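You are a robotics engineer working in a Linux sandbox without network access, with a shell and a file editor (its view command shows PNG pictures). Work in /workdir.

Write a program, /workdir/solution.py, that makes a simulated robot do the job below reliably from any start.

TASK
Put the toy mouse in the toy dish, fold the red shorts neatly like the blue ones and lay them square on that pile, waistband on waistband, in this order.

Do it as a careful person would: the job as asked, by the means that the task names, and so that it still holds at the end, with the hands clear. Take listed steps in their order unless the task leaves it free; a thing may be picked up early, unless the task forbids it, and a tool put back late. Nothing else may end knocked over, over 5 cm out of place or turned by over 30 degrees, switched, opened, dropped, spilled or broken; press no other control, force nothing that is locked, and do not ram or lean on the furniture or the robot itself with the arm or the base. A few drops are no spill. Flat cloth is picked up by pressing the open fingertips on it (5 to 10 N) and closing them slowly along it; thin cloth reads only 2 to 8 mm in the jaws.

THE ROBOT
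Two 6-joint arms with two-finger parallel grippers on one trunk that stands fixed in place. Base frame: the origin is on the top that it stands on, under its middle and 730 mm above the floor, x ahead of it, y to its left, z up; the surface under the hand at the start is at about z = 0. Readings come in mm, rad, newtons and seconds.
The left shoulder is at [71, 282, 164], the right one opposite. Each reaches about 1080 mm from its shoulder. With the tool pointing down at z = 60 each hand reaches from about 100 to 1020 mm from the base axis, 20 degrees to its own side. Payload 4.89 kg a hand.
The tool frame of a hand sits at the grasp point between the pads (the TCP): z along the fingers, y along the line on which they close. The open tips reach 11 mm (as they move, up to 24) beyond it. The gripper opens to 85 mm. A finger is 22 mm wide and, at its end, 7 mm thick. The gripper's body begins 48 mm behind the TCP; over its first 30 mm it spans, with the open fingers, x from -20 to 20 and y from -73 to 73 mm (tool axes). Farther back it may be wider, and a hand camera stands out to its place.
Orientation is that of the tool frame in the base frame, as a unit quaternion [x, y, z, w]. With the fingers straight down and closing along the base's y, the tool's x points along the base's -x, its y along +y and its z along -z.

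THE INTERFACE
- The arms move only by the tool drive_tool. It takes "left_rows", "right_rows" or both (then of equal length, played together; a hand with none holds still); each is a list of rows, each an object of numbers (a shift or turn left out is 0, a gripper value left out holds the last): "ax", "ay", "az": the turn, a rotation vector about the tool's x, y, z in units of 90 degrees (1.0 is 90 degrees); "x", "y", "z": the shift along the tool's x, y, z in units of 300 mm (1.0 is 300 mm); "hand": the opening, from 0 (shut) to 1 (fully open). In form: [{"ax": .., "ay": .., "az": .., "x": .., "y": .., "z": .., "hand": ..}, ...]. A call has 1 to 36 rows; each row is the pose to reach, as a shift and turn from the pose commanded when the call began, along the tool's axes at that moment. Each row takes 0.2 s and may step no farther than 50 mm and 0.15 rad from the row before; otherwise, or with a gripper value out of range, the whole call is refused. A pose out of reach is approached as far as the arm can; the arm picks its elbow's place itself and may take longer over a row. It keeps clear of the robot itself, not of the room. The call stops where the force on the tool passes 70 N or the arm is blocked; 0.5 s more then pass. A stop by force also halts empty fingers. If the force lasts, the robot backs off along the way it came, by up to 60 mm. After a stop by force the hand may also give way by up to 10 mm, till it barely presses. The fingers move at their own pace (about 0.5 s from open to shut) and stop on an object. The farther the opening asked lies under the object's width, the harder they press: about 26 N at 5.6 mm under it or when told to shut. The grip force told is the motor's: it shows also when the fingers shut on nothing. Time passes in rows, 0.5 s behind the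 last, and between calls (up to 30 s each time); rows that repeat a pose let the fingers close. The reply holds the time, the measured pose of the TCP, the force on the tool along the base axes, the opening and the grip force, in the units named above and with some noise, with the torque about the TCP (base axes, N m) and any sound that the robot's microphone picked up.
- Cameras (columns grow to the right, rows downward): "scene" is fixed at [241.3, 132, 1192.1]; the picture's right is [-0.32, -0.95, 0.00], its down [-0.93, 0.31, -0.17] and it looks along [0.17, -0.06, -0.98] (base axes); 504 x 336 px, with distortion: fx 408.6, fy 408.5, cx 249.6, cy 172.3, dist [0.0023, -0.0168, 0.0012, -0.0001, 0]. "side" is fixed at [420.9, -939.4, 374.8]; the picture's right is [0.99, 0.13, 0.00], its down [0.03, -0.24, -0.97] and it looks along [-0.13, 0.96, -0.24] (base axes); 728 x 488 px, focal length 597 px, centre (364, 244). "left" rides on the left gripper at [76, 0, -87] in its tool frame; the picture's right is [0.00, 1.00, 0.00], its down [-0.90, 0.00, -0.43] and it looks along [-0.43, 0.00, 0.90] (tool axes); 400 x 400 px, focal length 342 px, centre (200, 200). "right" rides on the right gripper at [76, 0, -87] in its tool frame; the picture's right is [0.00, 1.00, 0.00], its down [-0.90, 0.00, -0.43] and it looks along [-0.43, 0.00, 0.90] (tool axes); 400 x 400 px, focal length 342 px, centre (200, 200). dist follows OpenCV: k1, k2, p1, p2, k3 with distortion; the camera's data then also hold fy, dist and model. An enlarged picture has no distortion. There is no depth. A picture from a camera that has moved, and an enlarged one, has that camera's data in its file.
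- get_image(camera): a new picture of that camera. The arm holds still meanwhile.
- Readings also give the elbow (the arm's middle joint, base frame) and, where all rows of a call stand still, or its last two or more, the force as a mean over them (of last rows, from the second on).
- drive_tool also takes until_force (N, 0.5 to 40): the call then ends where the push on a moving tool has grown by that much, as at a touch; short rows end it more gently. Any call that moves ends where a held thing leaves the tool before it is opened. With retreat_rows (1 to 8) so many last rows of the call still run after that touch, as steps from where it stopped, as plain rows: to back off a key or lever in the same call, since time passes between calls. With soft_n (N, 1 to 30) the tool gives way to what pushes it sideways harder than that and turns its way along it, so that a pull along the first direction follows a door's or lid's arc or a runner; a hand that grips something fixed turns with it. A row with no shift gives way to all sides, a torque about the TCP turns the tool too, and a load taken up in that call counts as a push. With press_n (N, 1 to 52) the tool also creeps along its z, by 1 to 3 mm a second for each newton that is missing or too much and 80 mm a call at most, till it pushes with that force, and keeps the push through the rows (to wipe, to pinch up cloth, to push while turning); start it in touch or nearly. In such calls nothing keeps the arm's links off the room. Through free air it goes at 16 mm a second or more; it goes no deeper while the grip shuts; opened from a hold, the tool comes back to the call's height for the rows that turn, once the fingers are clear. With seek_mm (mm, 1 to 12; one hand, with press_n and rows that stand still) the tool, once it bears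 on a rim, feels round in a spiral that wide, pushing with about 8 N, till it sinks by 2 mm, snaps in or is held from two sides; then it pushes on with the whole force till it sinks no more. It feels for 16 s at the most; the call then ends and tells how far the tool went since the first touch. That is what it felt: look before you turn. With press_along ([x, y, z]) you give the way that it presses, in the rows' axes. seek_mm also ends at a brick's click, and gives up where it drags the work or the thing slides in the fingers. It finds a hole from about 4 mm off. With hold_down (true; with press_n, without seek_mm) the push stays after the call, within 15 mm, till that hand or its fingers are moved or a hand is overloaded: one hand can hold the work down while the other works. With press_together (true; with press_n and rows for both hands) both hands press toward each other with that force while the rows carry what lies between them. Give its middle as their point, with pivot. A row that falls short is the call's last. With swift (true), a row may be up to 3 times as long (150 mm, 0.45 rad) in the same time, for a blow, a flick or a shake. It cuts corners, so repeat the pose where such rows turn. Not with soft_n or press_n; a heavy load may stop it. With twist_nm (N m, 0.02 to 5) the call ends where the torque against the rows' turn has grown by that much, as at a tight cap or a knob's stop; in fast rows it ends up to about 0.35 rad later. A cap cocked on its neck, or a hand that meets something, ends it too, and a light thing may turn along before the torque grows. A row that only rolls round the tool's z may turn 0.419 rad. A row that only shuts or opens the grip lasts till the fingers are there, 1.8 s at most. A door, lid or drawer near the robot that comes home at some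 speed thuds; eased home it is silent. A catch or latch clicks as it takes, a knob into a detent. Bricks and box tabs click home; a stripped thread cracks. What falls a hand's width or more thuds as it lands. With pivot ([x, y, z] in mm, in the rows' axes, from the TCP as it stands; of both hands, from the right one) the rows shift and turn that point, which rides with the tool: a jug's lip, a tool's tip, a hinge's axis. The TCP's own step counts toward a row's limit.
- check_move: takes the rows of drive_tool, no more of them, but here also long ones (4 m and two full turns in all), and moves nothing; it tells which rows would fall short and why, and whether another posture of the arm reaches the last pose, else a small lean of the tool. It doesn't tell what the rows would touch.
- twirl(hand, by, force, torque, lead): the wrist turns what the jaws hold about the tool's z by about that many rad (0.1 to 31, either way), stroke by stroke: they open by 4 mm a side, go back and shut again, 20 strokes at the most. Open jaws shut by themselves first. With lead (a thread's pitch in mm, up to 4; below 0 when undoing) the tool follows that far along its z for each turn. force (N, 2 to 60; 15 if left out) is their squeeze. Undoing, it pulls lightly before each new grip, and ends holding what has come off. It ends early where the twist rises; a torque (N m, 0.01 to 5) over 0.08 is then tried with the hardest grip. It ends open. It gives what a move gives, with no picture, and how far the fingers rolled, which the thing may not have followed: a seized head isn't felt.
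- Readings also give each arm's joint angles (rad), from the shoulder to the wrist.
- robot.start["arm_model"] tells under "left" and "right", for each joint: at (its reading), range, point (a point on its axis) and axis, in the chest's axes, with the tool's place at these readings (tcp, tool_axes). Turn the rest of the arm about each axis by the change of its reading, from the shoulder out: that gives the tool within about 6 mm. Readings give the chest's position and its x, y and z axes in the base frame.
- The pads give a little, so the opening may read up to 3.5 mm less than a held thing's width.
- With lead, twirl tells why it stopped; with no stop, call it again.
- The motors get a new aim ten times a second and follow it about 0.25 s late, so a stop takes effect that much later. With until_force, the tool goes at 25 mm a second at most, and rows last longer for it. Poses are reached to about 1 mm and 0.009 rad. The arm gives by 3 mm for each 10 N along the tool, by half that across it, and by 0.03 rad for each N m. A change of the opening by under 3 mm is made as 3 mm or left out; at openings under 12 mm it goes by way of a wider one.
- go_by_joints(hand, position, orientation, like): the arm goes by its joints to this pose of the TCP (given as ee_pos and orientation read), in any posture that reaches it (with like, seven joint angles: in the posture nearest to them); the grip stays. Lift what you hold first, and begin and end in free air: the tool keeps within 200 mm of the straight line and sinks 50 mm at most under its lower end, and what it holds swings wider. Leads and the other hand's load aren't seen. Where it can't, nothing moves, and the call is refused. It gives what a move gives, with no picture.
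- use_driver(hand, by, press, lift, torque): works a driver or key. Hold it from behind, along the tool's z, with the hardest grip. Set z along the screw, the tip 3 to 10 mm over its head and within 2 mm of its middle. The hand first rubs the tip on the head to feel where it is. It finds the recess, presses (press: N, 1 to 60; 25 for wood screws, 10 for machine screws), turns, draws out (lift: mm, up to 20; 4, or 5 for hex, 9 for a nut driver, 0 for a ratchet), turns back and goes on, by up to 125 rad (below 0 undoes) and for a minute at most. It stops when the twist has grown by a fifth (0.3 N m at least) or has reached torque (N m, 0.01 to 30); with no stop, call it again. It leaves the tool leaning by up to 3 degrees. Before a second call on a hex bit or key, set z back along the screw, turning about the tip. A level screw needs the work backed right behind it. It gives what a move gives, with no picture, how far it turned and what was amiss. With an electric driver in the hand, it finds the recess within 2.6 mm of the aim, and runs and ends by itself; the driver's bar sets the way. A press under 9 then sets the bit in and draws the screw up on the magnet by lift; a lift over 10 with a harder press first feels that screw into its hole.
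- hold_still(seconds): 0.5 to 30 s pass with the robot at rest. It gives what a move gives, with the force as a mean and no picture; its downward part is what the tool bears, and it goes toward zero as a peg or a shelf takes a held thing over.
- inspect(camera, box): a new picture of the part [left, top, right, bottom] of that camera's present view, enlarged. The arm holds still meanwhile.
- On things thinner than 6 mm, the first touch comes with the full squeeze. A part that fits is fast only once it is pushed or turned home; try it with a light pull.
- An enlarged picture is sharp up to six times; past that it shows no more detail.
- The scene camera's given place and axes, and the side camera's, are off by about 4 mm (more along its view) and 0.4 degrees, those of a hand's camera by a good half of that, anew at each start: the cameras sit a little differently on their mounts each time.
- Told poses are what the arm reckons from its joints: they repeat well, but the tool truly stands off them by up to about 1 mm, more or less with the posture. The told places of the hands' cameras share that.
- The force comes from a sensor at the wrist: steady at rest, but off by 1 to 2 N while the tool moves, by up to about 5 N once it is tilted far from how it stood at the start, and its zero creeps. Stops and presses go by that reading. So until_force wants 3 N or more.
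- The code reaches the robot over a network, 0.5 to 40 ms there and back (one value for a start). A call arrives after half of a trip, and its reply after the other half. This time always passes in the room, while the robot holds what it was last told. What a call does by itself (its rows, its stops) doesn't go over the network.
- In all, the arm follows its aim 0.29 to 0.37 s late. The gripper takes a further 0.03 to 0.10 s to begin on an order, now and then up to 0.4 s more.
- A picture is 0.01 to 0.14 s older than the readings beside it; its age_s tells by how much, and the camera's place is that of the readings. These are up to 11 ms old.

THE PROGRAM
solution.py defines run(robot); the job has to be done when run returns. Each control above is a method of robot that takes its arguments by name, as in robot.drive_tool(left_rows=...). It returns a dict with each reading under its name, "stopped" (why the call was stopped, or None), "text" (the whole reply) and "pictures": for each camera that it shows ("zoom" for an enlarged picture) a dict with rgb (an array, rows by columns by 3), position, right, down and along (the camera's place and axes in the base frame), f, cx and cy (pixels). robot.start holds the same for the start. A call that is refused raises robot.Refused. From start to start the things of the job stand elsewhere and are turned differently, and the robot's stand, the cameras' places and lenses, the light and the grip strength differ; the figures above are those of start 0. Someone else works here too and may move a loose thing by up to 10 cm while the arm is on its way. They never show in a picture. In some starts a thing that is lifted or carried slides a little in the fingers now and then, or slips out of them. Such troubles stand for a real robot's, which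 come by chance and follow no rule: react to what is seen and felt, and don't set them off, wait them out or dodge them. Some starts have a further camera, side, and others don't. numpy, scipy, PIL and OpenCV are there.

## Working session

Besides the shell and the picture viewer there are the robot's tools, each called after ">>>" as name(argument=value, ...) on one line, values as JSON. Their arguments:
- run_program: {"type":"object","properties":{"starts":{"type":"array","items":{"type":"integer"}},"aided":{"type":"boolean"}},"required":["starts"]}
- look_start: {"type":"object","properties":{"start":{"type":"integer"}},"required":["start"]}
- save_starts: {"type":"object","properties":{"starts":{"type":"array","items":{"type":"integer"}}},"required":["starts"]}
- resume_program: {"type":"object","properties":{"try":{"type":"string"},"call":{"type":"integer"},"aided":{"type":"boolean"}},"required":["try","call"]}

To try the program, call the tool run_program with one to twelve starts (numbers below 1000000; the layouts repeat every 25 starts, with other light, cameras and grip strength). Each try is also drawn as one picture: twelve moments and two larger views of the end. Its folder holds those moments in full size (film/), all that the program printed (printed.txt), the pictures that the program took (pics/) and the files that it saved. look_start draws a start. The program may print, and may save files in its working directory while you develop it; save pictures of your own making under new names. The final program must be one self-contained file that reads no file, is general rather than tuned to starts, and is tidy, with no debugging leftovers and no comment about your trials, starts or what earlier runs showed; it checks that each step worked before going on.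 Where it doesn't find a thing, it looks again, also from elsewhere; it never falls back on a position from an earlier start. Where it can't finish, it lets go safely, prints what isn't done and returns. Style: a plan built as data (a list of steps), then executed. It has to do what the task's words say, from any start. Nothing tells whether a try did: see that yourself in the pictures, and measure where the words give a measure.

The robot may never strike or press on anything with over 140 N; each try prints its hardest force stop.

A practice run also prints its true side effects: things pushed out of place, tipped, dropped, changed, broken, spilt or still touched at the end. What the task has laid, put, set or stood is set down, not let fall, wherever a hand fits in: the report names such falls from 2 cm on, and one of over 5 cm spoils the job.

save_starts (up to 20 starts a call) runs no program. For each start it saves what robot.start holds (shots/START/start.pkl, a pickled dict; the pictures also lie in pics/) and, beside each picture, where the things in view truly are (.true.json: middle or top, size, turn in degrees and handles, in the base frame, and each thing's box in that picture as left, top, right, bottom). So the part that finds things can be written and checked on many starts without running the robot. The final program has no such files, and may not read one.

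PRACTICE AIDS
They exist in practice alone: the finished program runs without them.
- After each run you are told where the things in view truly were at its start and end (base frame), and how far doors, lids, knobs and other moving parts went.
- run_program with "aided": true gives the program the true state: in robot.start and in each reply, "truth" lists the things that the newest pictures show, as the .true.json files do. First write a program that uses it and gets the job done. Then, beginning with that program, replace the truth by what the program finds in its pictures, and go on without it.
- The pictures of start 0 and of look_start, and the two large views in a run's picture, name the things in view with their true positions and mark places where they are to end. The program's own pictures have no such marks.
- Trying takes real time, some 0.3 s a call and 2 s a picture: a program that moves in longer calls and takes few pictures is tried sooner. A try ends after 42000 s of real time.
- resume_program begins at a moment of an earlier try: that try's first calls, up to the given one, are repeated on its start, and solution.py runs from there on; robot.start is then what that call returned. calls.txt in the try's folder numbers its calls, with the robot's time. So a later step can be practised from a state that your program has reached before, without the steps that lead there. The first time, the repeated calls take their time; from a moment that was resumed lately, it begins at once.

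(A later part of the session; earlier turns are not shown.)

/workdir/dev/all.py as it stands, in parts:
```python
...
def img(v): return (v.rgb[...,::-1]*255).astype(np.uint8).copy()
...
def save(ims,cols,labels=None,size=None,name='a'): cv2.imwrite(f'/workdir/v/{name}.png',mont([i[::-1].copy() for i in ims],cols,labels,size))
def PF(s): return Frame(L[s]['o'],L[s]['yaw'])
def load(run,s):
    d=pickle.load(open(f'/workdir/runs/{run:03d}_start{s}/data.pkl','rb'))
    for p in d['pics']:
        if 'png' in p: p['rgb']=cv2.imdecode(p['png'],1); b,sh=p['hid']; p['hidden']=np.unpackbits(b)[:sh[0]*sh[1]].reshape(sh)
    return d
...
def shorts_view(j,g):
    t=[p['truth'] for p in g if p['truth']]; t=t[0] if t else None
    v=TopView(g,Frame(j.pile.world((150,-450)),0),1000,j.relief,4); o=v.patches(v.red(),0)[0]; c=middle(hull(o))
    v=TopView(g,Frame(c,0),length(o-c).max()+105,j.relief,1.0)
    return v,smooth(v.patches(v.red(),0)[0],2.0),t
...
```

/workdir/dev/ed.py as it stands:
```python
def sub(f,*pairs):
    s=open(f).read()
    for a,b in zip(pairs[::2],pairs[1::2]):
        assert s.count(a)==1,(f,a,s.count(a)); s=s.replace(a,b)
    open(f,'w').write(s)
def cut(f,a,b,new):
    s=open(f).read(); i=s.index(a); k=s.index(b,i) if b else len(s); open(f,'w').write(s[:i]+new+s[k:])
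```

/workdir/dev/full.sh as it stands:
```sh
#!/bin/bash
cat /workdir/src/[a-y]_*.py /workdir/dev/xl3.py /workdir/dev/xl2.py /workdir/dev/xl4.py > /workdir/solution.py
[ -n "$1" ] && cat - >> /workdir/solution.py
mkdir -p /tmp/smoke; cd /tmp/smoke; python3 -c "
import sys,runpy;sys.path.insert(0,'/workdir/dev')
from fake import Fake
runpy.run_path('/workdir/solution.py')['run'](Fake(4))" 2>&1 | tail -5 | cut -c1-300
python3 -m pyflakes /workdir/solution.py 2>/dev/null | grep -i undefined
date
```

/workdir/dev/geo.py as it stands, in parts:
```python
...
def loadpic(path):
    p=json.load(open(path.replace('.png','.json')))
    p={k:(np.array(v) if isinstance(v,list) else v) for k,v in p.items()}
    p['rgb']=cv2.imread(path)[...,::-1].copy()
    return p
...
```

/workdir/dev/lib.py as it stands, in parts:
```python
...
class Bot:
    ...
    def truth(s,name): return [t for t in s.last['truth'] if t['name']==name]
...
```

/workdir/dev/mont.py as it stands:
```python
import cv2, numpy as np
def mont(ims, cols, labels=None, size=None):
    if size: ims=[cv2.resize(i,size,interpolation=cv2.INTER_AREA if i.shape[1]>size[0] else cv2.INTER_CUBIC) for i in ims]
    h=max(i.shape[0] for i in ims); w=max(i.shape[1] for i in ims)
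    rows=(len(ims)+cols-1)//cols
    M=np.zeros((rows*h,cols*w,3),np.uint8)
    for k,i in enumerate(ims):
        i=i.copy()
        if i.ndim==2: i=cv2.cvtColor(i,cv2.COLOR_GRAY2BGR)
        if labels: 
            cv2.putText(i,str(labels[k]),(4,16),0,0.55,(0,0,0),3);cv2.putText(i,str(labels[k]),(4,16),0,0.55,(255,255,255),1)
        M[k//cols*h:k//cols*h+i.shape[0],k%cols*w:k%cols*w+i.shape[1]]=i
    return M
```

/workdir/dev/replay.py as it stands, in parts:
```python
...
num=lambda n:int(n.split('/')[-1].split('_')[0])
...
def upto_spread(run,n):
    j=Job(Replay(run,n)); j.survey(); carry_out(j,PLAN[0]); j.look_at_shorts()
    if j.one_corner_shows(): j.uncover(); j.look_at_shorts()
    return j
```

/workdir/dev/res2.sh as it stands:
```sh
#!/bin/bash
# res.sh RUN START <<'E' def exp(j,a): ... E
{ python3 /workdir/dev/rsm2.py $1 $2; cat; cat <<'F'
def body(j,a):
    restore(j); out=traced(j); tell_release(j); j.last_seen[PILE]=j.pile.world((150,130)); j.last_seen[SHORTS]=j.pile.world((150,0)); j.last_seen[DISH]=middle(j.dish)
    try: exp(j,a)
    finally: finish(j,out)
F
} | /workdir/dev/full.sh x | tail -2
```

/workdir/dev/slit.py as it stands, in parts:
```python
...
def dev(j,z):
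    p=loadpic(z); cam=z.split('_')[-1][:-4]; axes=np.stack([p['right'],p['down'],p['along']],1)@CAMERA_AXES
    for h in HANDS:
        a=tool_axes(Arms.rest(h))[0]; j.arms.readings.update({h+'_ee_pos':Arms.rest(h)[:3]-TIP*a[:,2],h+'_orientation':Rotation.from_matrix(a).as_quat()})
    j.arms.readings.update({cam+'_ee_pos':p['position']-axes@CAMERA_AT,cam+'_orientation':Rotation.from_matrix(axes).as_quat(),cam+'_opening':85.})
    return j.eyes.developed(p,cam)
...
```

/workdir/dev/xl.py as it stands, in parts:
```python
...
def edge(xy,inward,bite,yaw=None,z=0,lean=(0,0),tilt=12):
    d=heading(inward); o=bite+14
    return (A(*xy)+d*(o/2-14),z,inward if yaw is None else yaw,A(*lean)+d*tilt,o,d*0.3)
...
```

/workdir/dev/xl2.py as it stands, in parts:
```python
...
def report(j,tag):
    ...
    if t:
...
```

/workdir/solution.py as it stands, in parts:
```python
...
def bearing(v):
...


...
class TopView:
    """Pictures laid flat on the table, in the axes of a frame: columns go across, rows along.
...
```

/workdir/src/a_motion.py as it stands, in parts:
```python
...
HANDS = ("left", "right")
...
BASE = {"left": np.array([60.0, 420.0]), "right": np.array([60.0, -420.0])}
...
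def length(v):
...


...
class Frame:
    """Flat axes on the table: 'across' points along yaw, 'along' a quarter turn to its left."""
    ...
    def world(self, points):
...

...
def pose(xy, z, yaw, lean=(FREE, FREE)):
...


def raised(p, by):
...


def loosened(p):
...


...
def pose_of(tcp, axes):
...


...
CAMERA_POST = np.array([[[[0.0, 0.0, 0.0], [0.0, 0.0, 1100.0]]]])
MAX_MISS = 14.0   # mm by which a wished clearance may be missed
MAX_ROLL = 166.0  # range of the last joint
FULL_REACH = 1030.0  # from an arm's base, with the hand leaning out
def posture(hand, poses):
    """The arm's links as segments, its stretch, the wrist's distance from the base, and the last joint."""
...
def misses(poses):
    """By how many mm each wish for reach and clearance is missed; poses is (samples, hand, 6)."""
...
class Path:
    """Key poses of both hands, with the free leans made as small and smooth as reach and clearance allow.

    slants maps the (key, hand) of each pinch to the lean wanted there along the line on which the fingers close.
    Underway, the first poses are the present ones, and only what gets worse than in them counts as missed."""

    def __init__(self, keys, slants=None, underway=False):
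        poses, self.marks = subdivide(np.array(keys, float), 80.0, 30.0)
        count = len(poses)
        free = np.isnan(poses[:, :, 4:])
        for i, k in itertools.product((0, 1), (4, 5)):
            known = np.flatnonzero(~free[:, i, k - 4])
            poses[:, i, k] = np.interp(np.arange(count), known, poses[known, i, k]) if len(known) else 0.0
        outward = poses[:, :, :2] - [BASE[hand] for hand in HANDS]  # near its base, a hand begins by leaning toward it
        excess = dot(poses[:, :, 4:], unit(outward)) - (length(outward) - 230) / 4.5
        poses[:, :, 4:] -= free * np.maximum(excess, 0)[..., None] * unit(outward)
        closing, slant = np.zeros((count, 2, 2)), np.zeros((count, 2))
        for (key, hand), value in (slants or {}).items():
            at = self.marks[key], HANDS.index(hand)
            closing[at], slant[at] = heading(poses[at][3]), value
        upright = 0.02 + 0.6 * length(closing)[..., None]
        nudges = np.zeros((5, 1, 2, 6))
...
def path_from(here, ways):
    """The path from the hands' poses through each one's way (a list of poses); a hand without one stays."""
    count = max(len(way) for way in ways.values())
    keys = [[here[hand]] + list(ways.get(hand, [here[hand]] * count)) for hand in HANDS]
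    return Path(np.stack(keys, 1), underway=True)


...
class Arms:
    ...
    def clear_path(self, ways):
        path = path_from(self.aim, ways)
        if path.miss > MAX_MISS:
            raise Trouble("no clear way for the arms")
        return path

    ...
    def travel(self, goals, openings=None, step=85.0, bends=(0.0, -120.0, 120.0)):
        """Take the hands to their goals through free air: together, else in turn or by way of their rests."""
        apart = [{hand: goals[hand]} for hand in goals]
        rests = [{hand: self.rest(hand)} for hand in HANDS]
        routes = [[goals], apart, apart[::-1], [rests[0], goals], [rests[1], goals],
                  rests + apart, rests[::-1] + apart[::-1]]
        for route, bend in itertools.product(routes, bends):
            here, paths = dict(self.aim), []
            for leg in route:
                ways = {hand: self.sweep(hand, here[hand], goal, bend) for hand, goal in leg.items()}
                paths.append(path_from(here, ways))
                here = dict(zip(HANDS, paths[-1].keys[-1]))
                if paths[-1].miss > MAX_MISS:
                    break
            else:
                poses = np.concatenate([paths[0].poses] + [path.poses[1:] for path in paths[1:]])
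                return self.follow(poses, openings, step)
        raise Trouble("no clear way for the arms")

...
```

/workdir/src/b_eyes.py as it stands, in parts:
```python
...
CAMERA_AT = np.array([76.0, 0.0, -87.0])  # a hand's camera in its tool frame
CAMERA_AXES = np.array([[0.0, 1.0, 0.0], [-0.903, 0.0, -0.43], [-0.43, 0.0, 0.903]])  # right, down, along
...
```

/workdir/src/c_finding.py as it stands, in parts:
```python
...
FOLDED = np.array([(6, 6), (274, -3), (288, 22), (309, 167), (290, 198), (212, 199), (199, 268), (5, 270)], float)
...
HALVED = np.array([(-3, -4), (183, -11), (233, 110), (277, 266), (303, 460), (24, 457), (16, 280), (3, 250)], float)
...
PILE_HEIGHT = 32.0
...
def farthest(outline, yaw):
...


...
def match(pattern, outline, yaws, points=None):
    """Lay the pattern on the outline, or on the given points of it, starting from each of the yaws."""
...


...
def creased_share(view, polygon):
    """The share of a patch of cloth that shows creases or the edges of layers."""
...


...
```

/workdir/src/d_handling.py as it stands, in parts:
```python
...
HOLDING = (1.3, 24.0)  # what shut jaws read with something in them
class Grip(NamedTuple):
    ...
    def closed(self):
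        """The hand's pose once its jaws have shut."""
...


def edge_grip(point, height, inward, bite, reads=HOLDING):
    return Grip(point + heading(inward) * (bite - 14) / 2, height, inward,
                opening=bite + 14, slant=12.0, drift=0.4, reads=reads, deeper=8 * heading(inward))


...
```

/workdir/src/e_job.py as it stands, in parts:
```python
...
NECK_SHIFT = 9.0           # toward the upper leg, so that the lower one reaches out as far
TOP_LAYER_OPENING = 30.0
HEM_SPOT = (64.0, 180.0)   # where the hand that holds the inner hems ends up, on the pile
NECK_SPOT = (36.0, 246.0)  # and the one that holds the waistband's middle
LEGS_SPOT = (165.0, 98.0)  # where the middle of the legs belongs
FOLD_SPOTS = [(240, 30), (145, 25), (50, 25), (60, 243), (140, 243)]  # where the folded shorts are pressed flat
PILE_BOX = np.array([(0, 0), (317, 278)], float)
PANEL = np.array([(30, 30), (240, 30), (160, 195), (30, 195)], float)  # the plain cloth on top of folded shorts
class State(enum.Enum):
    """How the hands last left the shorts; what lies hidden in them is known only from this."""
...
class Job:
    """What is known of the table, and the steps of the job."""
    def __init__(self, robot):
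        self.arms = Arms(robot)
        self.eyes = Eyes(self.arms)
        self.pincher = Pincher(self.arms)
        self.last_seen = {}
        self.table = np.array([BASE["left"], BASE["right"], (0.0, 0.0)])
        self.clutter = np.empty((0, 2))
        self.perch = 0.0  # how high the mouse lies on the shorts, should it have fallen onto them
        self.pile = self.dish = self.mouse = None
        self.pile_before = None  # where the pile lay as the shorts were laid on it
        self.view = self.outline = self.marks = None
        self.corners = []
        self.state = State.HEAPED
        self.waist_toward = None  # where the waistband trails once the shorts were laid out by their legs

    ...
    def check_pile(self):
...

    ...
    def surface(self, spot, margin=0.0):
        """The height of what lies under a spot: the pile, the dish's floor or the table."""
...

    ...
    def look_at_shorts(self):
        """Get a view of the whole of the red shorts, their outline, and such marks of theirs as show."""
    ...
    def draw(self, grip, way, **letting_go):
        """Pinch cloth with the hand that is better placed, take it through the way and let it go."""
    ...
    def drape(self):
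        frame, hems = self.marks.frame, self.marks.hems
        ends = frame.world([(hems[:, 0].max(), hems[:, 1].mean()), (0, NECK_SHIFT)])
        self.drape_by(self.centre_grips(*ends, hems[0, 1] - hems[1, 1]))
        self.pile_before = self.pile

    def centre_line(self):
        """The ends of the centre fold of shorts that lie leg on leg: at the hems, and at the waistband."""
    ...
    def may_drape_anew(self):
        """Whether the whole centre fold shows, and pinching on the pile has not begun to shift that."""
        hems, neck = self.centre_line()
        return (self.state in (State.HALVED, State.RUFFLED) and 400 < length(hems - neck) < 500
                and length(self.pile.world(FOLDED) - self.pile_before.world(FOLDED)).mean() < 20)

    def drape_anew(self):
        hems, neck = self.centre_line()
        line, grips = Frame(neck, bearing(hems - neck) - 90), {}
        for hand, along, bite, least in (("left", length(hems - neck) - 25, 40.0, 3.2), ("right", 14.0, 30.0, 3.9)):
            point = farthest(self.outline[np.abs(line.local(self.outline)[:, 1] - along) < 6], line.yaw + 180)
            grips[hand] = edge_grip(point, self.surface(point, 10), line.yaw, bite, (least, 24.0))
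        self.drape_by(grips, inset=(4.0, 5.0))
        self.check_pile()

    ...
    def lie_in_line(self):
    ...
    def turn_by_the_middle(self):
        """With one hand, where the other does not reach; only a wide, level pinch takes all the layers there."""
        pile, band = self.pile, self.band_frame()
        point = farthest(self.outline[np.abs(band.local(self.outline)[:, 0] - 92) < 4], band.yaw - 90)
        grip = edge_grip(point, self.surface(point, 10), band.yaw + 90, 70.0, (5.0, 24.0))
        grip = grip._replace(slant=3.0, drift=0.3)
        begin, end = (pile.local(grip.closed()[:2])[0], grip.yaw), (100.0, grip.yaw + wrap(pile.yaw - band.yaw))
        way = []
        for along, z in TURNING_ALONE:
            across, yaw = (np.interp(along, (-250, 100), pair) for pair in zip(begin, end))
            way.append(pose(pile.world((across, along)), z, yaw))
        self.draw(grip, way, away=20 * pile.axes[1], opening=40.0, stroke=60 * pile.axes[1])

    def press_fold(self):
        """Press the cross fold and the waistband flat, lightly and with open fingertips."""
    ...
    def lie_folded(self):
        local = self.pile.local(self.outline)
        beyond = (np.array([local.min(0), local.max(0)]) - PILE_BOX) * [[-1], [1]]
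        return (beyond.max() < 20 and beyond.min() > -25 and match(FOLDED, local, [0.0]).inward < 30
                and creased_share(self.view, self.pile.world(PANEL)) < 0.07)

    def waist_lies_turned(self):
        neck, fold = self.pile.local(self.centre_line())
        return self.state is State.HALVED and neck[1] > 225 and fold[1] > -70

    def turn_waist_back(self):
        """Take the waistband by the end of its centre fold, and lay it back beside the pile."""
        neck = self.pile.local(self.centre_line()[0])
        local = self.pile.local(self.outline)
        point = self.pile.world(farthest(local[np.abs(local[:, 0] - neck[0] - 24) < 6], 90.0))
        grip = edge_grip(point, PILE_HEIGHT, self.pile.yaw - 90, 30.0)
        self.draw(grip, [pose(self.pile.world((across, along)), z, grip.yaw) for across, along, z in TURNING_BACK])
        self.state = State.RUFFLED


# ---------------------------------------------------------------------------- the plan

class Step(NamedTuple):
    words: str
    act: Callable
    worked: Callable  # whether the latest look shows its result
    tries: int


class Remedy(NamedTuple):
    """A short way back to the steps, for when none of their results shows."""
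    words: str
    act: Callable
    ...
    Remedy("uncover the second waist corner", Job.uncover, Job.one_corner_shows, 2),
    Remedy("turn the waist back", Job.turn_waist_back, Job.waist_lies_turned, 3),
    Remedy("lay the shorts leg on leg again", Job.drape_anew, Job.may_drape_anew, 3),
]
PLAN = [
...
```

```bash
cd /workdir && cat > /tmp/e.py <<'E'
exec(open('/workdir/dev/ed.py').read())
sub('src/a_motion.py',
'''MAX_MISS = 14.0   # mm by which a wished clearance may be missed
''','''MAX_MISS = 14.0   # mm by which a plan may miss a wished clearance
LEEWAY = 6.0      # and how much more a move may, once the plan is under way
''',
'''    Underway, the first poses are the present ones, and only what gets worse than in them counts as missed."""

    def __init__(self, keys, slants=None, underway=False):
''','''    Underway, the first poses are the present ones, and only what gets worse than in them counts as missed.
    The search for the free leans begins at the given ones or, afresh, with upright hands."""

    def __init__(self, keys, slants=None, underway=False, afresh=False):
''',
'''        outward = poses[:, :, :2] - [BASE[hand] for hand in HANDS]''','''        if afresh:
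            poses[:, :, 4:][free] = 0.0
        outward = poses[:, :, :2] - [BASE[hand] for hand in HANDS]''',
'''    keys = [[here[hand]] + list(ways.get(hand, [here[hand]] * count)) for hand in HANDS]
    return Path(np.stack(keys, 1), underway=True)
''','''    keys = np.stack([[here[hand]] + list(ways.get(hand, [here[hand]] * count)) for hand in HANDS], 1)
    path = Path(keys, underway=True)
    if path.miss <= MAX_MISS:
        return path
    return min(path, Path(keys, underway=True, afresh=True), key=lambda choice: choice.miss)
''',
'''        path = path_from(self.aim, ways)
        if path.miss > MAX_MISS:
''','''        path = path_from(self.aim, ways)
        if path.miss > MAX_MISS + LEEWAY:
''')
sub('src/e_job.py',
'''    def waist_lies_turned(self):
        neck, fold = self.pile.local(self.centre_line())
        return self.state is State.HALVED and neck[1] > 225 and fold[1] > -70

    def turn_waist_back(self):
        """Take the waistband by the end of its centre fold, and lay it back beside the pile."""
        neck = self.pile.local(self.centre_line()[0])
        local = self.pile.local(self.outline)
        point = self.pile.world(farthest(local[np.abs(local[:, 0] - neck[0] - 24) < 6], 90.0))
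        grip = edge_grip(point, PILE_HEIGHT, self.pile.yaw - 90, 30.0)
''','''    def waist_lies_turned(self):
        neck, fold = self.pile.local(self.centre_line())
        return self.state is State.HALVED and neck[1] > 220 and fold[1] > -70

    def band_end(self):
        """The edge of the turned waistband beside the centre fold, in the pile's axes, and the grip on it."""
        neck = self.pile.local(self.centre_line()[0])
        local = self.pile.local(self.outline)
        point = np.array([neck[0] + 24, local[np.abs(local[:, 0] - neck[0] - 24) < 6, 1].max()])
        return point, edge_grip(self.pile.world(point), PILE_HEIGHT, self.pile.yaw - 90, 30.0)

    def waist_falls_short(self):
        return self.waist_lies_turned() and self.band_end()[0][1] < BAND_END[1] - 10

    def draw_waist_on(self):
        point, grip = self.band_end()
        ends = grip.closed()[:2] + np.outer((0.3, 1.0), BAND_END - point) @ self.pile.axes
        way = [pose(spot, PILE_HEIGHT + z, grip.yaw) for spot, z in zip(ends, (25, 14))]
        self.draw(grip, way, away=20 * self.pile.axes[1])
        self.check_pile()
        self.press_fold()

    def turn_waist_back(self):
        """Take the waistband by the end of its centre fold, and lay it back beside the pile."""
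        _, grip = self.band_end()
''',
'''LEGS_SPOT = (165.0, 98.0)  # where the middle of the legs belongs
''','''LEGS_SPOT = (165.0, 98.0)  # where the middle of the legs belongs
BAND_END = (29.0, 272.0)   # and the waistband's edge, beside the centre fold
''',
'''    Remedy("turn the waist back", Job.turn_waist_back, Job.waist_lies_turned, 3),
    Remedy("lay the shorts leg on leg again", Job.drape_anew, Job.may_drape_anew, 3),
''','''    Remedy("draw the waistband on to its place", Job.draw_waist_on, Job.waist_falls_short, 2),
    Remedy("turn the waist back", Job.turn_waist_back, Job.waist_lies_turned, 3),
    Remedy("lay the shorts leg on leg again", Job.drape_anew, Job.may_drape_anew, 1),
''',
'''        """Whether the whole centre fold shows, and pinching on the pile has not begun to shift that."""
        hems, neck = self.centre_line()
        return (self.state in (State.HALVED, State.RUFFLED) and 400 < length(hems - neck) < 500
                and length(self.pile.world(FOLDED) - self.pile_before.world(FOLDED)).mean() < 20)
''','''        """Whether the whole centre fold shows, with neither leg swung far away from it."""
        hems, neck = self.centre_line()
        return (self.state in (State.HALVED, State.RUFFLED) and 400 < length(hems - neck) < 500
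                and match(HALVED, self.pile.local(self.outline), [0.0]).outward < 70)
''',
'''        self.pile_before = None  # where the pile lay as the shorts were laid on it
''','',
'''        self.pile_before = self.pile
''','')
E
python3 /tmp/e.py; cat > /tmp/s5.py <<'E'
exec(open('/workdir/dev/slit.py').read())
for run,n,ks in((75,1071,(200,203)),(75,1050,(205,208)),(75,1050,(230,233))):
    j=upto_spread(run,n); P=[dev(j,glob.glob('runs/%03d_start%d/pics/%03d_*.png'%(run,n,k))[0]) for k in ks]
    for p in P: p['truth']=None
    v,ol,_=shorts_view(j,P[::-1]); print(n,match(HALVED,j.pile.local(ol),[0.])[1:])
fs=sorted(glob.glob('runs/075_start1071/pics/*.png'),key=num)
for a,b in zip(fs,fs[1:]):
    if num(a)>280 and num(b)==num(a)+1 and 'left' in a and 'right' in b:
        Q=[]
        for z in (a,b):
            p=loadpic(z); axes=np.stack([p['right'],p['down'],p['along']],1)@CAMERA_AXES; Q.append(pose_of(p['position']-axes@CAMERA_AT,axes))
        Q=np.array(Q); m=misses(Q[None])[0]; print(num(a),Q[0].round(),Q[1].round(),[int(posture(h,q)[3][0]) for h,q in zip(HANDS,Q)],m.argmax(),m.max())
j.arms.aim=dict(zip(HANDS,Q)); print(path_from(j.arms.aim,{h:[raised(j.arms.aim[h],14),loosened(raised(j.arms.aim[h],70))] for h in HANDS}).miss)
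E
python3 /tmp/s5.py; tail -42 runs/075_start1071/calls.txt | tr '\n' ';'; ls runs/075_start1071/pics/*.png | tail -12 | sed 's/.*\///' | tr '\n' ' '; python3 dev/syn.py 3 4;  python3 dev/syn.py 39 40; python3 dev/syn.py 53 54
```

```text
1071 (np.float64(20.75445871739534), np.float64(89.04229153076035), np.float64(38.489096145714285))
1050 (np.float64(11.92070033065202), np.float64(8.733528978167413), np.float64(83.68375388434761))
1050 (np.float64(7.320018093402008), np.float64(44.19787915827221), np.float64(21.868564962800267))
297 [ 367.  779.    4. -180.    0.   -0.] [366. 413.   5. 180.  -2.   6.] [-24, -29] 12 3.260306094109069
321 [ 291.  813.    4. -169.    0.    0.] [ 366.  408.    4. -169.   -1.    3.] [-23, -40] 12 1.6464930146474615
357 [ 296.  820.    5. -173.   -0.    2.] [ 343.  401.    4. -173.   -3.    6.] [-20, -36] 12 4.956944095543662
389 [ 226.  519.    9. -124.  -17.    4.] [ 386.  410.    5. -124.   -3.    2.] [-97, -87] 2 3.124779763424357
449 [ 198.  582.    8. -160.   -1.  -10.] [ 286.  332.    7. -160.   -6.   13.] [-21, -49] 12 8.72791308284772
16.49015411064974
372 914.5 s drive_tool;373 914.5 s get_image;374 917.1 s drive_tool;375 918.0 s drive_tool;376 918.0 s get_image;377 952.0 s drive_tool;378 952.8 s drive_tool;379 952.9 s get_image;380 987.1 s drive_tool;381 988.1 s drive_tool;382 989.3 s drive_tool;383 994.2 s drive_tool;384 995.1 s drive_tool;385 995.1 s get_image;386 995.2 s inspect;387 997.8 s drive_tool;388 998.6 s drive_tool;389 998.6 s get_image;390 1001.2 s drive_tool;391 1002.0 s drive_tool;392 1002.0 s get_image;393 1004.6 s drive_tool;394 1005.4 s drive_tool;395 1005.5 s get_image;396 1039.4 s drive_tool;397 1040.3 s drive_tool;398 1040.3 s get_image;399 1074.5 s drive_tool;400 1077.6 s drive_tool;401 1079.8 s drive_tool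;402 1079.8 s get_image;403 1079.9 s get_image;404 1080.9 s drive_tool;405 1087.3 s drive_tool;406 1089.3 s drive_tool;407 1094.2 s drive_tool;408 1097.7 s drive_tool;409 1105.6 s drive_tool;410 1106.4 s drive_tool;411 1109.3 s drive_tool;412 1110.8 s drive_tool;413 1111.7 s drive_tool;415_left.png 418_left.png 421_left.png 424_right.png 431_left.png 432_zoom.png 435_left.png 438_left.png 441_left.png 445_right.png 449_left.png 450_right.png 3 yaw 1 robot [-404. -644.] dish [ 136. -588.] far 400 looked at [ 250. -940.] 0 room [38. 44.] setback 80 4 w0 | l m0 w0 | lr m2 w2 | r m2 w6 | lr m4 w6 | l m0 w0 | l m0 w0 15s
39 yaw -7 robot [-322. -490.] dish [ 160. -551.] far 450 at [ 390. -222.] -10 room [33. 23.] 4 w0 | l m0 w0 | lr m11 w14 | l m0 w0 | lr m1 w1 | lr m4 w3 8s
53 yaw 17 robot [-272. -144.] dish [ 117. -600.] far 464 at [ 330. -220.] 0 room [ 47. 129.] 4 w0 | l m0 w0 | lr m0 w0 | l m0 w0 | lr m1 w4 | lr m5 w15 4s
```

```bash
cd /workdir && cat > /tmp/e.py <<'E'
exec(open('/workdir/dev/ed.py').read())
sub('src/a_motion.py',
'''        for route, bend in itertools.product(routes, bends):
''','''        for leeway, route, bend in itertools.product((0.0, LEEWAY), routes, bends):
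''','''                if paths[-1].miss > MAX_MISS:
''','''                if paths[-1].miss > MAX_MISS + leeway:
''')
E
python3 /tmp/e.py; dev/res2.sh 75 1050 <<'E'
def exp(j,a):
    T=Frame((569,349),-42); j.pile=Frame(T.world((-4.5,0)),-41.7); j.state=State.HALVED
    def tell(tag):
        j.look_at_shorts(); o=j.pile.local(j.outline); report(j,tag); print(' box',o.min(0),o.max(0),'end',j.band_end()[0],'folded',j.lie_folded(),'short',j.waist_falls_short(),'pile',T.local(j.pile.origin),'%.1f'%(j.pile.yaw-T.yaw),[T.local(t['middle'][:2]) for t in truth(a,'folded blue shorts') if 'middle' in t])
    tell('before'); pf=j.press_fold; j.press_fold=lambda:None
    j.draw_waist_on(); tell('drawn'); pf(); tell('pressed')
E
```

```text
real 3 s
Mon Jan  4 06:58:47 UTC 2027
```

>>> resume_program(try="075_start1050", call=159, aided=true)

```text
start 1050: the program ran to its end; ended at 346 s after 38 calls; force stops 0; side effects: none; picture: runs/077_start1050/film.png
truly, at the start (base frame, mm): toy mouse middle [810.0, 319.0, 45.0], turned 82.0 degrees; toy dish top [243.0, -255.0, 4.0], turned 23.0 degrees; red shorts middle [377.0, 170.0, 34.0], its own corners (two of the hem, then the upper outer ends) [[398.0, 128.0, 1.0], [492.0, 218.0, 1.0], [425.0, 297.0, 5.0], [295.0, 224.0, 2.0]], the middle of its top edge [422.0, 234.0, 1.0], 18% lying open; folded blue shorts middle [780.0, 346.0, 24.0], turned -41.0 degrees; folded blue shorts middle [776.0, 325.0, 8.0], turned -44.0 degrees; toy dish middle [243.0, -255.0, 15.0], turned 23.0 degrees
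truly, at the end (base frame, mm): toy mouse middle [242.0, -250.0, 17.0], turned -162.0 degrees; toy dish top [243.0, -255.0, 4.0], turned 23.0 degrees; red shorts middle [751.0, 349.0, 42.0], its own corners (two of the hem, then the upper outer ends) [[920.0, 301.0, 34.0], [911.0, 302.0, 45.0], [877.0, 431.0, 34.0], [865.0, 415.0, 53.0]], the middle of its top edge [745.0, 543.0, 45.0], 30% lying open
before own 298,197 291,192 204,225 198,215 neck 35,247 top 69 open 0.29
 box [  5.7 -25.9] [314.  246.5] end [ 50.3 245.3] folded False short True pile [-4.5 -0. ] 0.3 []
drawn own 298,197 291,192 179,261 180,246 neck 8,261 top 66 open 0.29
 box [-14.4  -0. ] [307.6 271.4] end [ 14.1 265.9] folded True short False pile [-4.5 -0. ] 0.3 []
pressed own 298,197 291,192 179,266 181,246 neck 6,261 top 65 open 0.30
 box [ -6.5 -13.2] [313.8 263.4] end [ 21.1 258.4] folded True short True pile [-4.5 -0. ] 0.3 []
(l6.0)
L0 r -6..313 w -13..263 t346
real 1155 s
```

```bash
cd /workdir; cat src/[a-y]_*.py > solution.py; cut -c1-150 runs/077_start1050/log.txt | grep -v '^red' | sed -n 5,16p; cat > /tmp/v.py <<'E'
exec(open('/workdir/dev/all.py').read())
d=load(int(sys.argv[1]),1050); P=Frame(*d['pile']); ims=[];lab=[]
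for p in d['pics']:
    if 'glance' in p['by']: ims.append(p['rgb'][::-1,:,::-1].copy())
    elif p['f']>400:
        v=TopView([p],Frame(P.world((158,139)),P.yaw-90),200,40.0,400/440); im=img(v); draw(im,v,P.world([(0,0),(317,0),(317,278),(0,278)]),(255,255,255)); draw(im,v,P.world(FOLDED)); ims.append(im); print(P.local(p['position'][:2]),p['position'][2],bearing(p['right'])-P.yaw)
    else: continue
    lab.append(str(p['call']))
save(ims,4,lab,(440,440))
E
python3 /tmp/v.py 77
```

```text
5 t293.0(675) travel<take<draw  | l [760, 496, 141, -132, -6, -6] F[-0.9  0.2  0.3] o44.0 | r [432, -635, 360, 45, 0, 0] F[0.3 0.6 0.1] o32.0
6 t296.2(682) approach<take<draw  | l [760, 496, 78, -132, -6, -7] F[-1.3  0.3  0.4] o44.0 | r [432, -635, 360, 45, 0, 0] F[ 0.4  0.7 -0.1] o32.0
7 t298.5(697) approach<take<draw  | l [761, 495, 39, -132, -7, -8] F[-0.9  0.   1.1] o44.5 | r [432, -635, 360, 45, 0, 0] F[0.6 0.9 0.1] o32.0
8 t298.5(698) picture<wrapped<glance  | l [761, 495, 39, -132, -7, -8] F[-0.9  0.   1.1] o44.5 | r [432, -635, 360, 45, 0, 0] F[0.6 0.9 0.1] o32.0
9 t299.6(715) pinch<pinched<take  | l [761, 495, 34, -132, -7, -8] F[0.4 0.5 2.2] o44.5 | r [432, -635, 360, 45, 0, 0] F[ 0.3  0.6 -0.1] o32.0
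10 t300.7(732) pinch<pinched<take  | l [761, 495, 33, -131, -7, -7] F[-2.8  1.5  5.8] o44.5 | r [432, -635, 360, 45, 0, 0] F[0.1 0.4 0. ] o32.0
11 t302.2(759) pinch<pinched<take  | l [755, 488, 37, -132, -7, -8] F[ 1.4  1.6 10.2] o13.5 | r [432, -635, 360, 45, 0, 0] F[ 0.2  0.7 -0.2] o32.0
12 t303.7(790) pinch<pinched<take  | l [748, 481, 57, -132, -7, -7] F[-0.5 -0.1 -0.2] o6.0 | r [432, -635, 360, 45, 0, 0] F[ 0.2  0.8 -0.1] o32.0
13 t304.8(808) carry<carried<draw  | l [751, 516, 42, -132, -4, -4] F[-0.7 -2.2  1.4] o6.0 | r [432, -635, 360, 45, 0, 0] F[ 0.1  0.6 -0.3] o32.0
RELEASE ['left'] [6.0, 32.0] span 1195
14 t305.9(825) grip<release<release  | l [751, 516, 42, -132, -4, -4] F[-0.8 -0.6  0.2] o32.0 | r [433, -635, 360, 45, 0, 0] F[-0.2  0.8 -0.2] o32.0
15 t307.2(836) release<release<draw  | l [764, 530, 113, -132, -4, -4] F[-0.7  0.1 -0.3] o32.0 | r [433, -635, 360, 45, 0, 0] F[ 0.1  0.6 -0.3] o32.0
[151.9   3. ] 700.7 -8.16356963325699
[155.9 108.2] 695.7 -88.10263649659761
[139.  129.7] 699.3 -8.480491184777854
```

View /workdir/v/a.png

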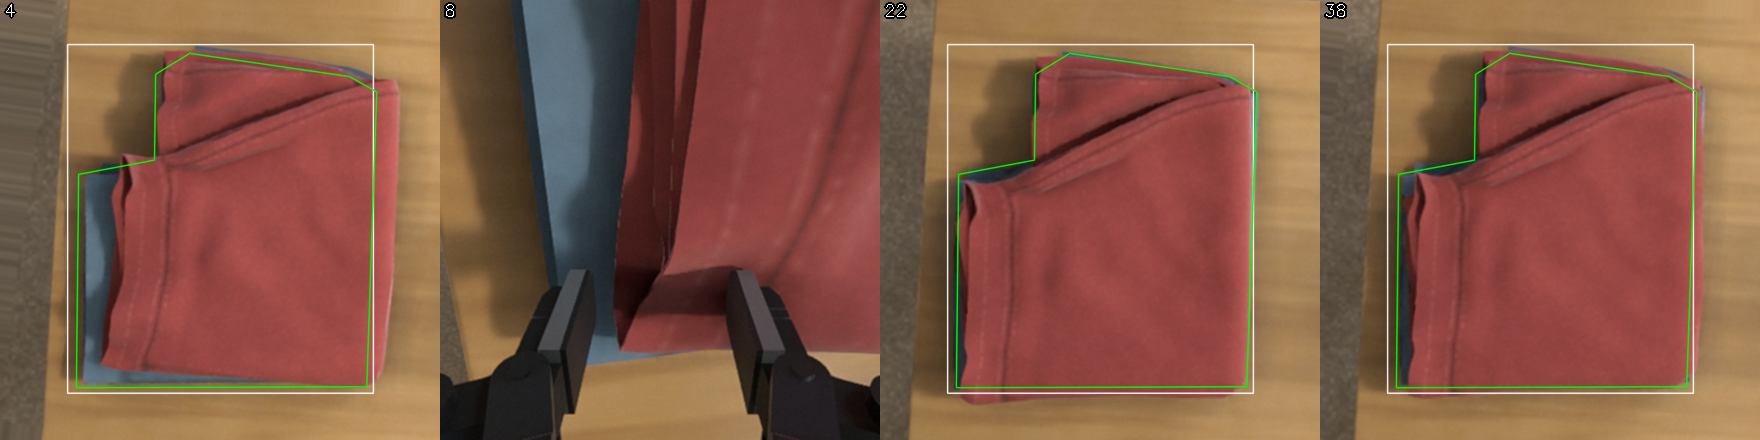

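```bash
cd /workdir && cat > /tmp/e.py <<'E'
exec(open('/workdir/dev/ed.py').read())
sub('src/e_job.py',
'''        return point, edge_grip(self.pile.world(point), PILE_HEIGHT, self.pile.yaw - 90, 30.0)

    def waist_falls_short(self):
        return self.waist_lies_turned() and self.band_end()[0][1] < BAND_END[1] - 10
''','''        return point, edge_grip(self.pile.world(point), PILE_HEIGHT, self.pile.yaw - 90, 30.0, slant=BRINK_SLANT)

    def waist_falls_short(self):
        along = self.pile.local(self.outline)[:, 1]
        return self.waist_lies_turned() and along.max() < (256 if along.min() > -15 else 266)
''',
'''        ends = grip.closed()[:2] + np.outer((0.3, 1.0), BAND_END - point) @ self.pile.axes
''','''        ends = grip.closed()[:2] + np.outer((0.3, 1.0), (BAND_END - point) * (0.5, 1.0)) @ self.pile.axes
''',
'''BAND_END = (29.0, 272.0) ''','''BAND_END = (29.0, 274.0) ''',
'''TOP_LAYER_OPENING = 30.0
''','''TOP_LAYER_OPENING = 30.0
BRINK_SLANT = 5.0          # so little that the outer finger cannot sink beside the pile
''',
'''                and creased_share(self.view, self.pile.world(PANEL)) < 0.07)
''','''                and creased_share(self.view, self.pile.world(PANEL)) < 0.07 and not self.waist_falls_short())
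''',
'''            grips[hand] = edge_grip(point, self.surface(point, 10), line.yaw, bite, (least, 24.0))
''','''            grips[hand] = edge_grip(point, self.surface(point, 10), line.yaw, bite, (least, 24.0))
        grips["left"] = grips["left"]._replace(slant=BRINK_SLANT)
''',
'''        grip = edge_grip(point, self.surface(point, 10), band.yaw + 90, 70.0, (5.0, 24.0))
        grip = grip._replace(slant=3.0, drift=0.3)
''','''        grip = edge_grip(point, self.surface(point, 10), band.yaw + 90, 70.0, (5.0, 24.0), slant=3.0, drift=0.3)
''')
sub('src/d_handling.py',
'''def edge_grip(point, height, inward, bite, reads=HOLDING):''','''def edge_grip(point, height, inward, bite, reads=HOLDING, slant=12.0, drift=0.4):''',
'''opening=bite + 14, slant=12.0, drift=0.4,''','''opening=bite + 14, slant=slant, drift=drift,''')
E
python3 /tmp/e.py; dev/res2.sh 75 1050 <<'E'
def exp(j,a):
    T=Frame((569,349),-42); j.pile=Frame(T.world((-2,0)),-41.7); j.state=State.HALVED
    def tell(tag):
        j.look_at_shorts(); o=j.pile.local(j.outline); report(j,tag); print(' box',o.min(0),o.max(0),'folded',j.lie_folded(),'short',j.waist_falls_short(),'anew',j.may_drape_anew(),'inline',j.lie_in_line(),'pile',T.local(j.pile.origin),'%.1f'%(j.pile.yaw-T.yaw))
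    tell('before'); j.press_fold=lambda:None
    j.draw_waist_on(); tell('drawn'); j.turn_waist_back(); tell('back'); j.drape_anew(); tell('anew')
E
```

```text
real 3 s
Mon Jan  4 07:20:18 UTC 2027
```

>>> resume_program(try="075_start1050", call=159, aided=true)

```text
start 1050: the program ran to its end; ended at 388 s after 66 calls; force stops 0; side effects: clean shorts is still touched; picture: runs/078_start1050/film.png
truly, at the start (base frame, mm): toy mouse middle [810.0, 319.0, 45.0], turned 82.0 degrees; toy dish top [243.0, -255.0, 4.0], turned 23.0 degrees; red shorts middle [377.0, 170.0, 34.0], its own corners (two of the hem, then the upper outer ends) [[398.0, 128.0, 1.0], [492.0, 218.0, 1.0], [425.0, 297.0, 5.0], [295.0, 224.0, 2.0]], the middle of its top edge [422.0, 234.0, 1.0], 18% lying open; folded blue shorts middle [780.0, 346.0, 24.0], turned -41.0 degrees; folded blue shorts middle [776.0, 325.0, 8.0], turned -44.0 degrees; toy dish middle [243.0, -255.0, 15.0], turned 23.0 degrees
truly, at the end (base frame, mm): toy mouse middle [242.0, -250.0, 17.0], turned -162.0 degrees; toy dish top [243.0, -255.0, 4.0], turned 23.0 degrees; red shorts middle [651.0, 248.0, 27.0], its own corners (two of the hem, then the upper outer ends) [[917.0, 303.0, 34.0], [906.0, 309.0, 46.0], [549.0, 264.0, 15.0], [534.0, 214.0, 43.0]], the middle of its top edge [429.0, 132.0, 48.0], 38% lying open; folded blue shorts middle [780.0, 346.0, 24.0], turned -41.0 degrees; folded blue shorts middle [776.0, 325.0, 8.0], turned -44.0 degrees; toy dish middle [243.0, -255.0, 15.0], turned 23.0 degrees
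before own 296,197 288,192 201,225 195,215 neck 33,247 top 69 open 0.29
 box [  3.2 -25.5] [311.5 246.6] folded False short True anew False inline False pile [-2.  0.] 0.3
drawn own 296,197 288,192 202,226 194,224 neck 20,253 top 70 open 0.29
 box [ -0.7 -25. ] [310.6 251.1] folded False short True anew False inline False pile [-2.  0.] 0.3
back own 292,197 284,190 56,-58 63,-108 neck 2,-233 top 62 open 0.40
 box [ -10.6 -272.3] [308.1 192.5] folded False short False anew True inline False pile [-2.  0.] 0.3
(l2.0) (l2.5) (l6.5 r2.0) (r2.5) (r2.8)
L0 r -13..307 w -268..195 t388
FAILED Trouble('a layer was left out of the pinch') ['exp', 'drape_anew', 'drape_by']
real 1059 s
```

```bash
cd /workdir; cat src/[a-y]_*.py > solution.py; cat > /tmp/v.py <<'E'
exec(open('/workdir/dev/all.py').read())
d=load(int(sys.argv[1]),1050); P=PF(0); ims=[];lab=[]
for p in d['pics']:
    if 'glance' in p['by'] or 'judge' in p['by'] or 'look_at_shorts' not in p['by']: continue
    v=TopView([p],Frame(P.world((158,0)),P.yaw-90),320,30.0,640/400); im=img(v); draw(im,v,P.world([(0,0),(317,0),(317,278),(0,278)]),(255,255,255)); ims.append(im[70:-70])
    lab.append(str(p['call']))
save(ims,4,lab,(400,260))
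E
python3 /tmp/v.py 78
```

```text
(no output)
```

View /workdir/v/a.png

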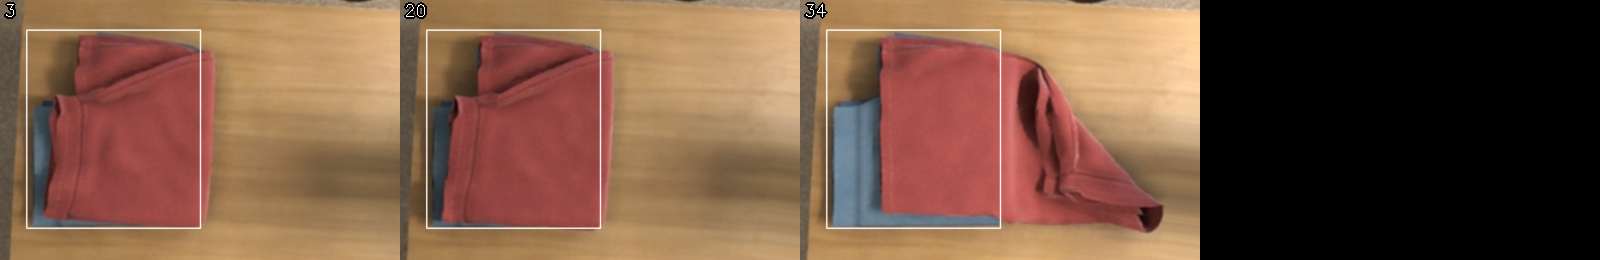

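```bash
cd /workdir && cat > /tmp/e.py <<'E'
exec(open('/workdir/dev/ed.py').read())
sub('src/e_job.py',
'''        """The edge of the turned waistband beside the centre fold, in the pile's axes, and the grip on it."""
''','''        """The turned waistband's edge beside the centre fold, and a grip on it with both fingers over the pile."""
''',
'''        point = np.array([neck[0] + 24, local[np.abs(local[:, 0] - neck[0] - 24) < 6, 1].max()])
        return point, edge_grip(self.pile.world(point), PILE_HEIGHT, self.pile.yaw - 90, 30.0, slant=BRINK_SLANT)
''','''        edge = np.array([neck[0] + 24, local[np.abs(local[:, 0] - neck[0] - 24) < 6, 1].max()])
        point = self.pile.world((edge[0], min(edge[1], 250.0)))
        return edge, edge_grip(point, PILE_HEIGHT, self.pile.yaw - 90, 30.0, (3.5, 24.0))
''',
'''(256 if along.min() > -15 else 266)''','''(255 if along.min() > -15 else 260)''',
'''        point, grip = self.band_end()
        ends = grip.closed()[:2] + np.outer((0.3, 1.0), (BAND_END - point) * (0.5, 1.0)) @ self.pile.axes
''','''        edge, grip = self.band_end()
        ends = grip.closed()[:2] + np.outer((0.3, 1.0), (BAND_END - edge) * (0.5, 1.0)) @ self.pile.axes
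''',
'''BRINK_SLANT = 5.0          # so little that the outer finger cannot sink beside the pile
''','',
'''        grips["left"] = grips["left"]._replace(slant=BRINK_SLANT)
''','''        grips["left"] = grips["left"]._replace(slant=5.0)  # its outer finger must not sink beside the pile
''')
E
python3 /tmp/e.py; bash dev/full.sh | tail -3; cat src/[a-y]_*.py > solution.py; python3 dev/lint.py | grep -v __init__; timeout 500 python3 dev/dry.py 0 1 2 3 4 5 6 7 8 9 10 11 12 13 14 15 16 17 18 19 20 21 22 24 | cut -c1-150; cp -r src bak/src_079
```

```text
real 2 s
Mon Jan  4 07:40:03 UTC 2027
1861 lines; >120: 0 >130: 0
0 w0 | l m0 w0 | lr m2 w2 | l m0 w0 | lr m1 w1 | lr m1 w2 4s
1 w0 | l m0 w0 | lr m2 w2 | l m0 w0 | lr m1 w1 | lr m1 w2 5s
2 w0 | l m0 w0 | lr m3 w4 | l m1 w0 | lr m1 w4 | lr m1 w2 3s
3 w0 | l m0 w0 | lr m2 w2 | l m0 w0 | lr m1 w1 | lr m3 w3 4s
4 w0 | l m0 w0 | lr m0 w0 | l m0 w0 | lr m0 w4 | lr m2 w10 4s
5 w0 | l m0 w0 | lr m5 w3 | l m0 w0 | lr m1 w1 | lr m2 w8 4s
6 w0 | l m0 w0 | lr m1 w2 | l m0 w0 | lr m1 w1 | lr m1 w2 3s
7 w0 | l m0 w0 | lr m2 w2 | l m0 w0 | lr m1 w1 | lr m1 w2 3s
8 w0 | l m0 w0 | lr m1 w1 | l m0 w0 | lr m0 w1 | lr m1 w3 3s
9 w0 | l m0 w0 | lr m0 w0 | l m0 w0 | lr m0 w0 | lr m3 w5 4s
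10 w0 | l m0 w0 | lr m0 w0 | l m0 w0 | lr m0 w0 | lr m1 w2 2s
11 w0 | l m0 w0 | lr m2 w2 | l m0 w0 | lr m1 w1 | lr m1 w2 3s
12 w0 | l m0 w0 | lr m2 w3 | l m0 w0 | lr m1 w1 | lr m2 w2 3s
13 w0 | l m0 w0 | lr m1 w1 | l m0 w0 | lr m1 w1 | lr m1 w2 3s
14 w0 | l m0 w0 | lr m3 w3 | l m0 w0 | lr m0 w2 | lr m3 w2 4s
15 w0 | l m0 w0 | lr m1 w2 | l m0 w0 | lr m0 w0 | lr m4 w2 3s
16 w0 | l m0 w0 | lr m2 w3 | l m0 w0 | lr m0 w0 | lr m1 w2 2s
17 w0 | l m0 w0 | lr m2 w2 | l m0 w0 | lr m1 w1 | lr m3 w2 3s
18 w0 | l m0 w0 | lr m0 w0 | l m0 w0 | lr m0 w0 | lr m2 w3 4s
19 w0 | l m0 w0 | lr m0 w0 | l m0 w0 | lr m1 w0 | lr m1 w3 4s
20 w0 | l m0 w0 | lr m2 w4 | l m0 w0 | lr m0 w1 | lr m2 w2 4s
setback 170.00000000000003 [  168.7 -1045. ] -30.0
True False
21 w0 | l m0 w0 | lr m8 w9 | l m0 w0 | lr m1 w1 | l m0 w5 | l m0 w0 9s
22 w0 | l m0 w0 | lr m0 w0 | l m0 w0 | lr m0 w0 | lr m1 w2 2s
24 w0 | l m0 w0 | lr m0 w0 | l m0 w0 | lr m0 w0 | lr m2 w2 4s
```

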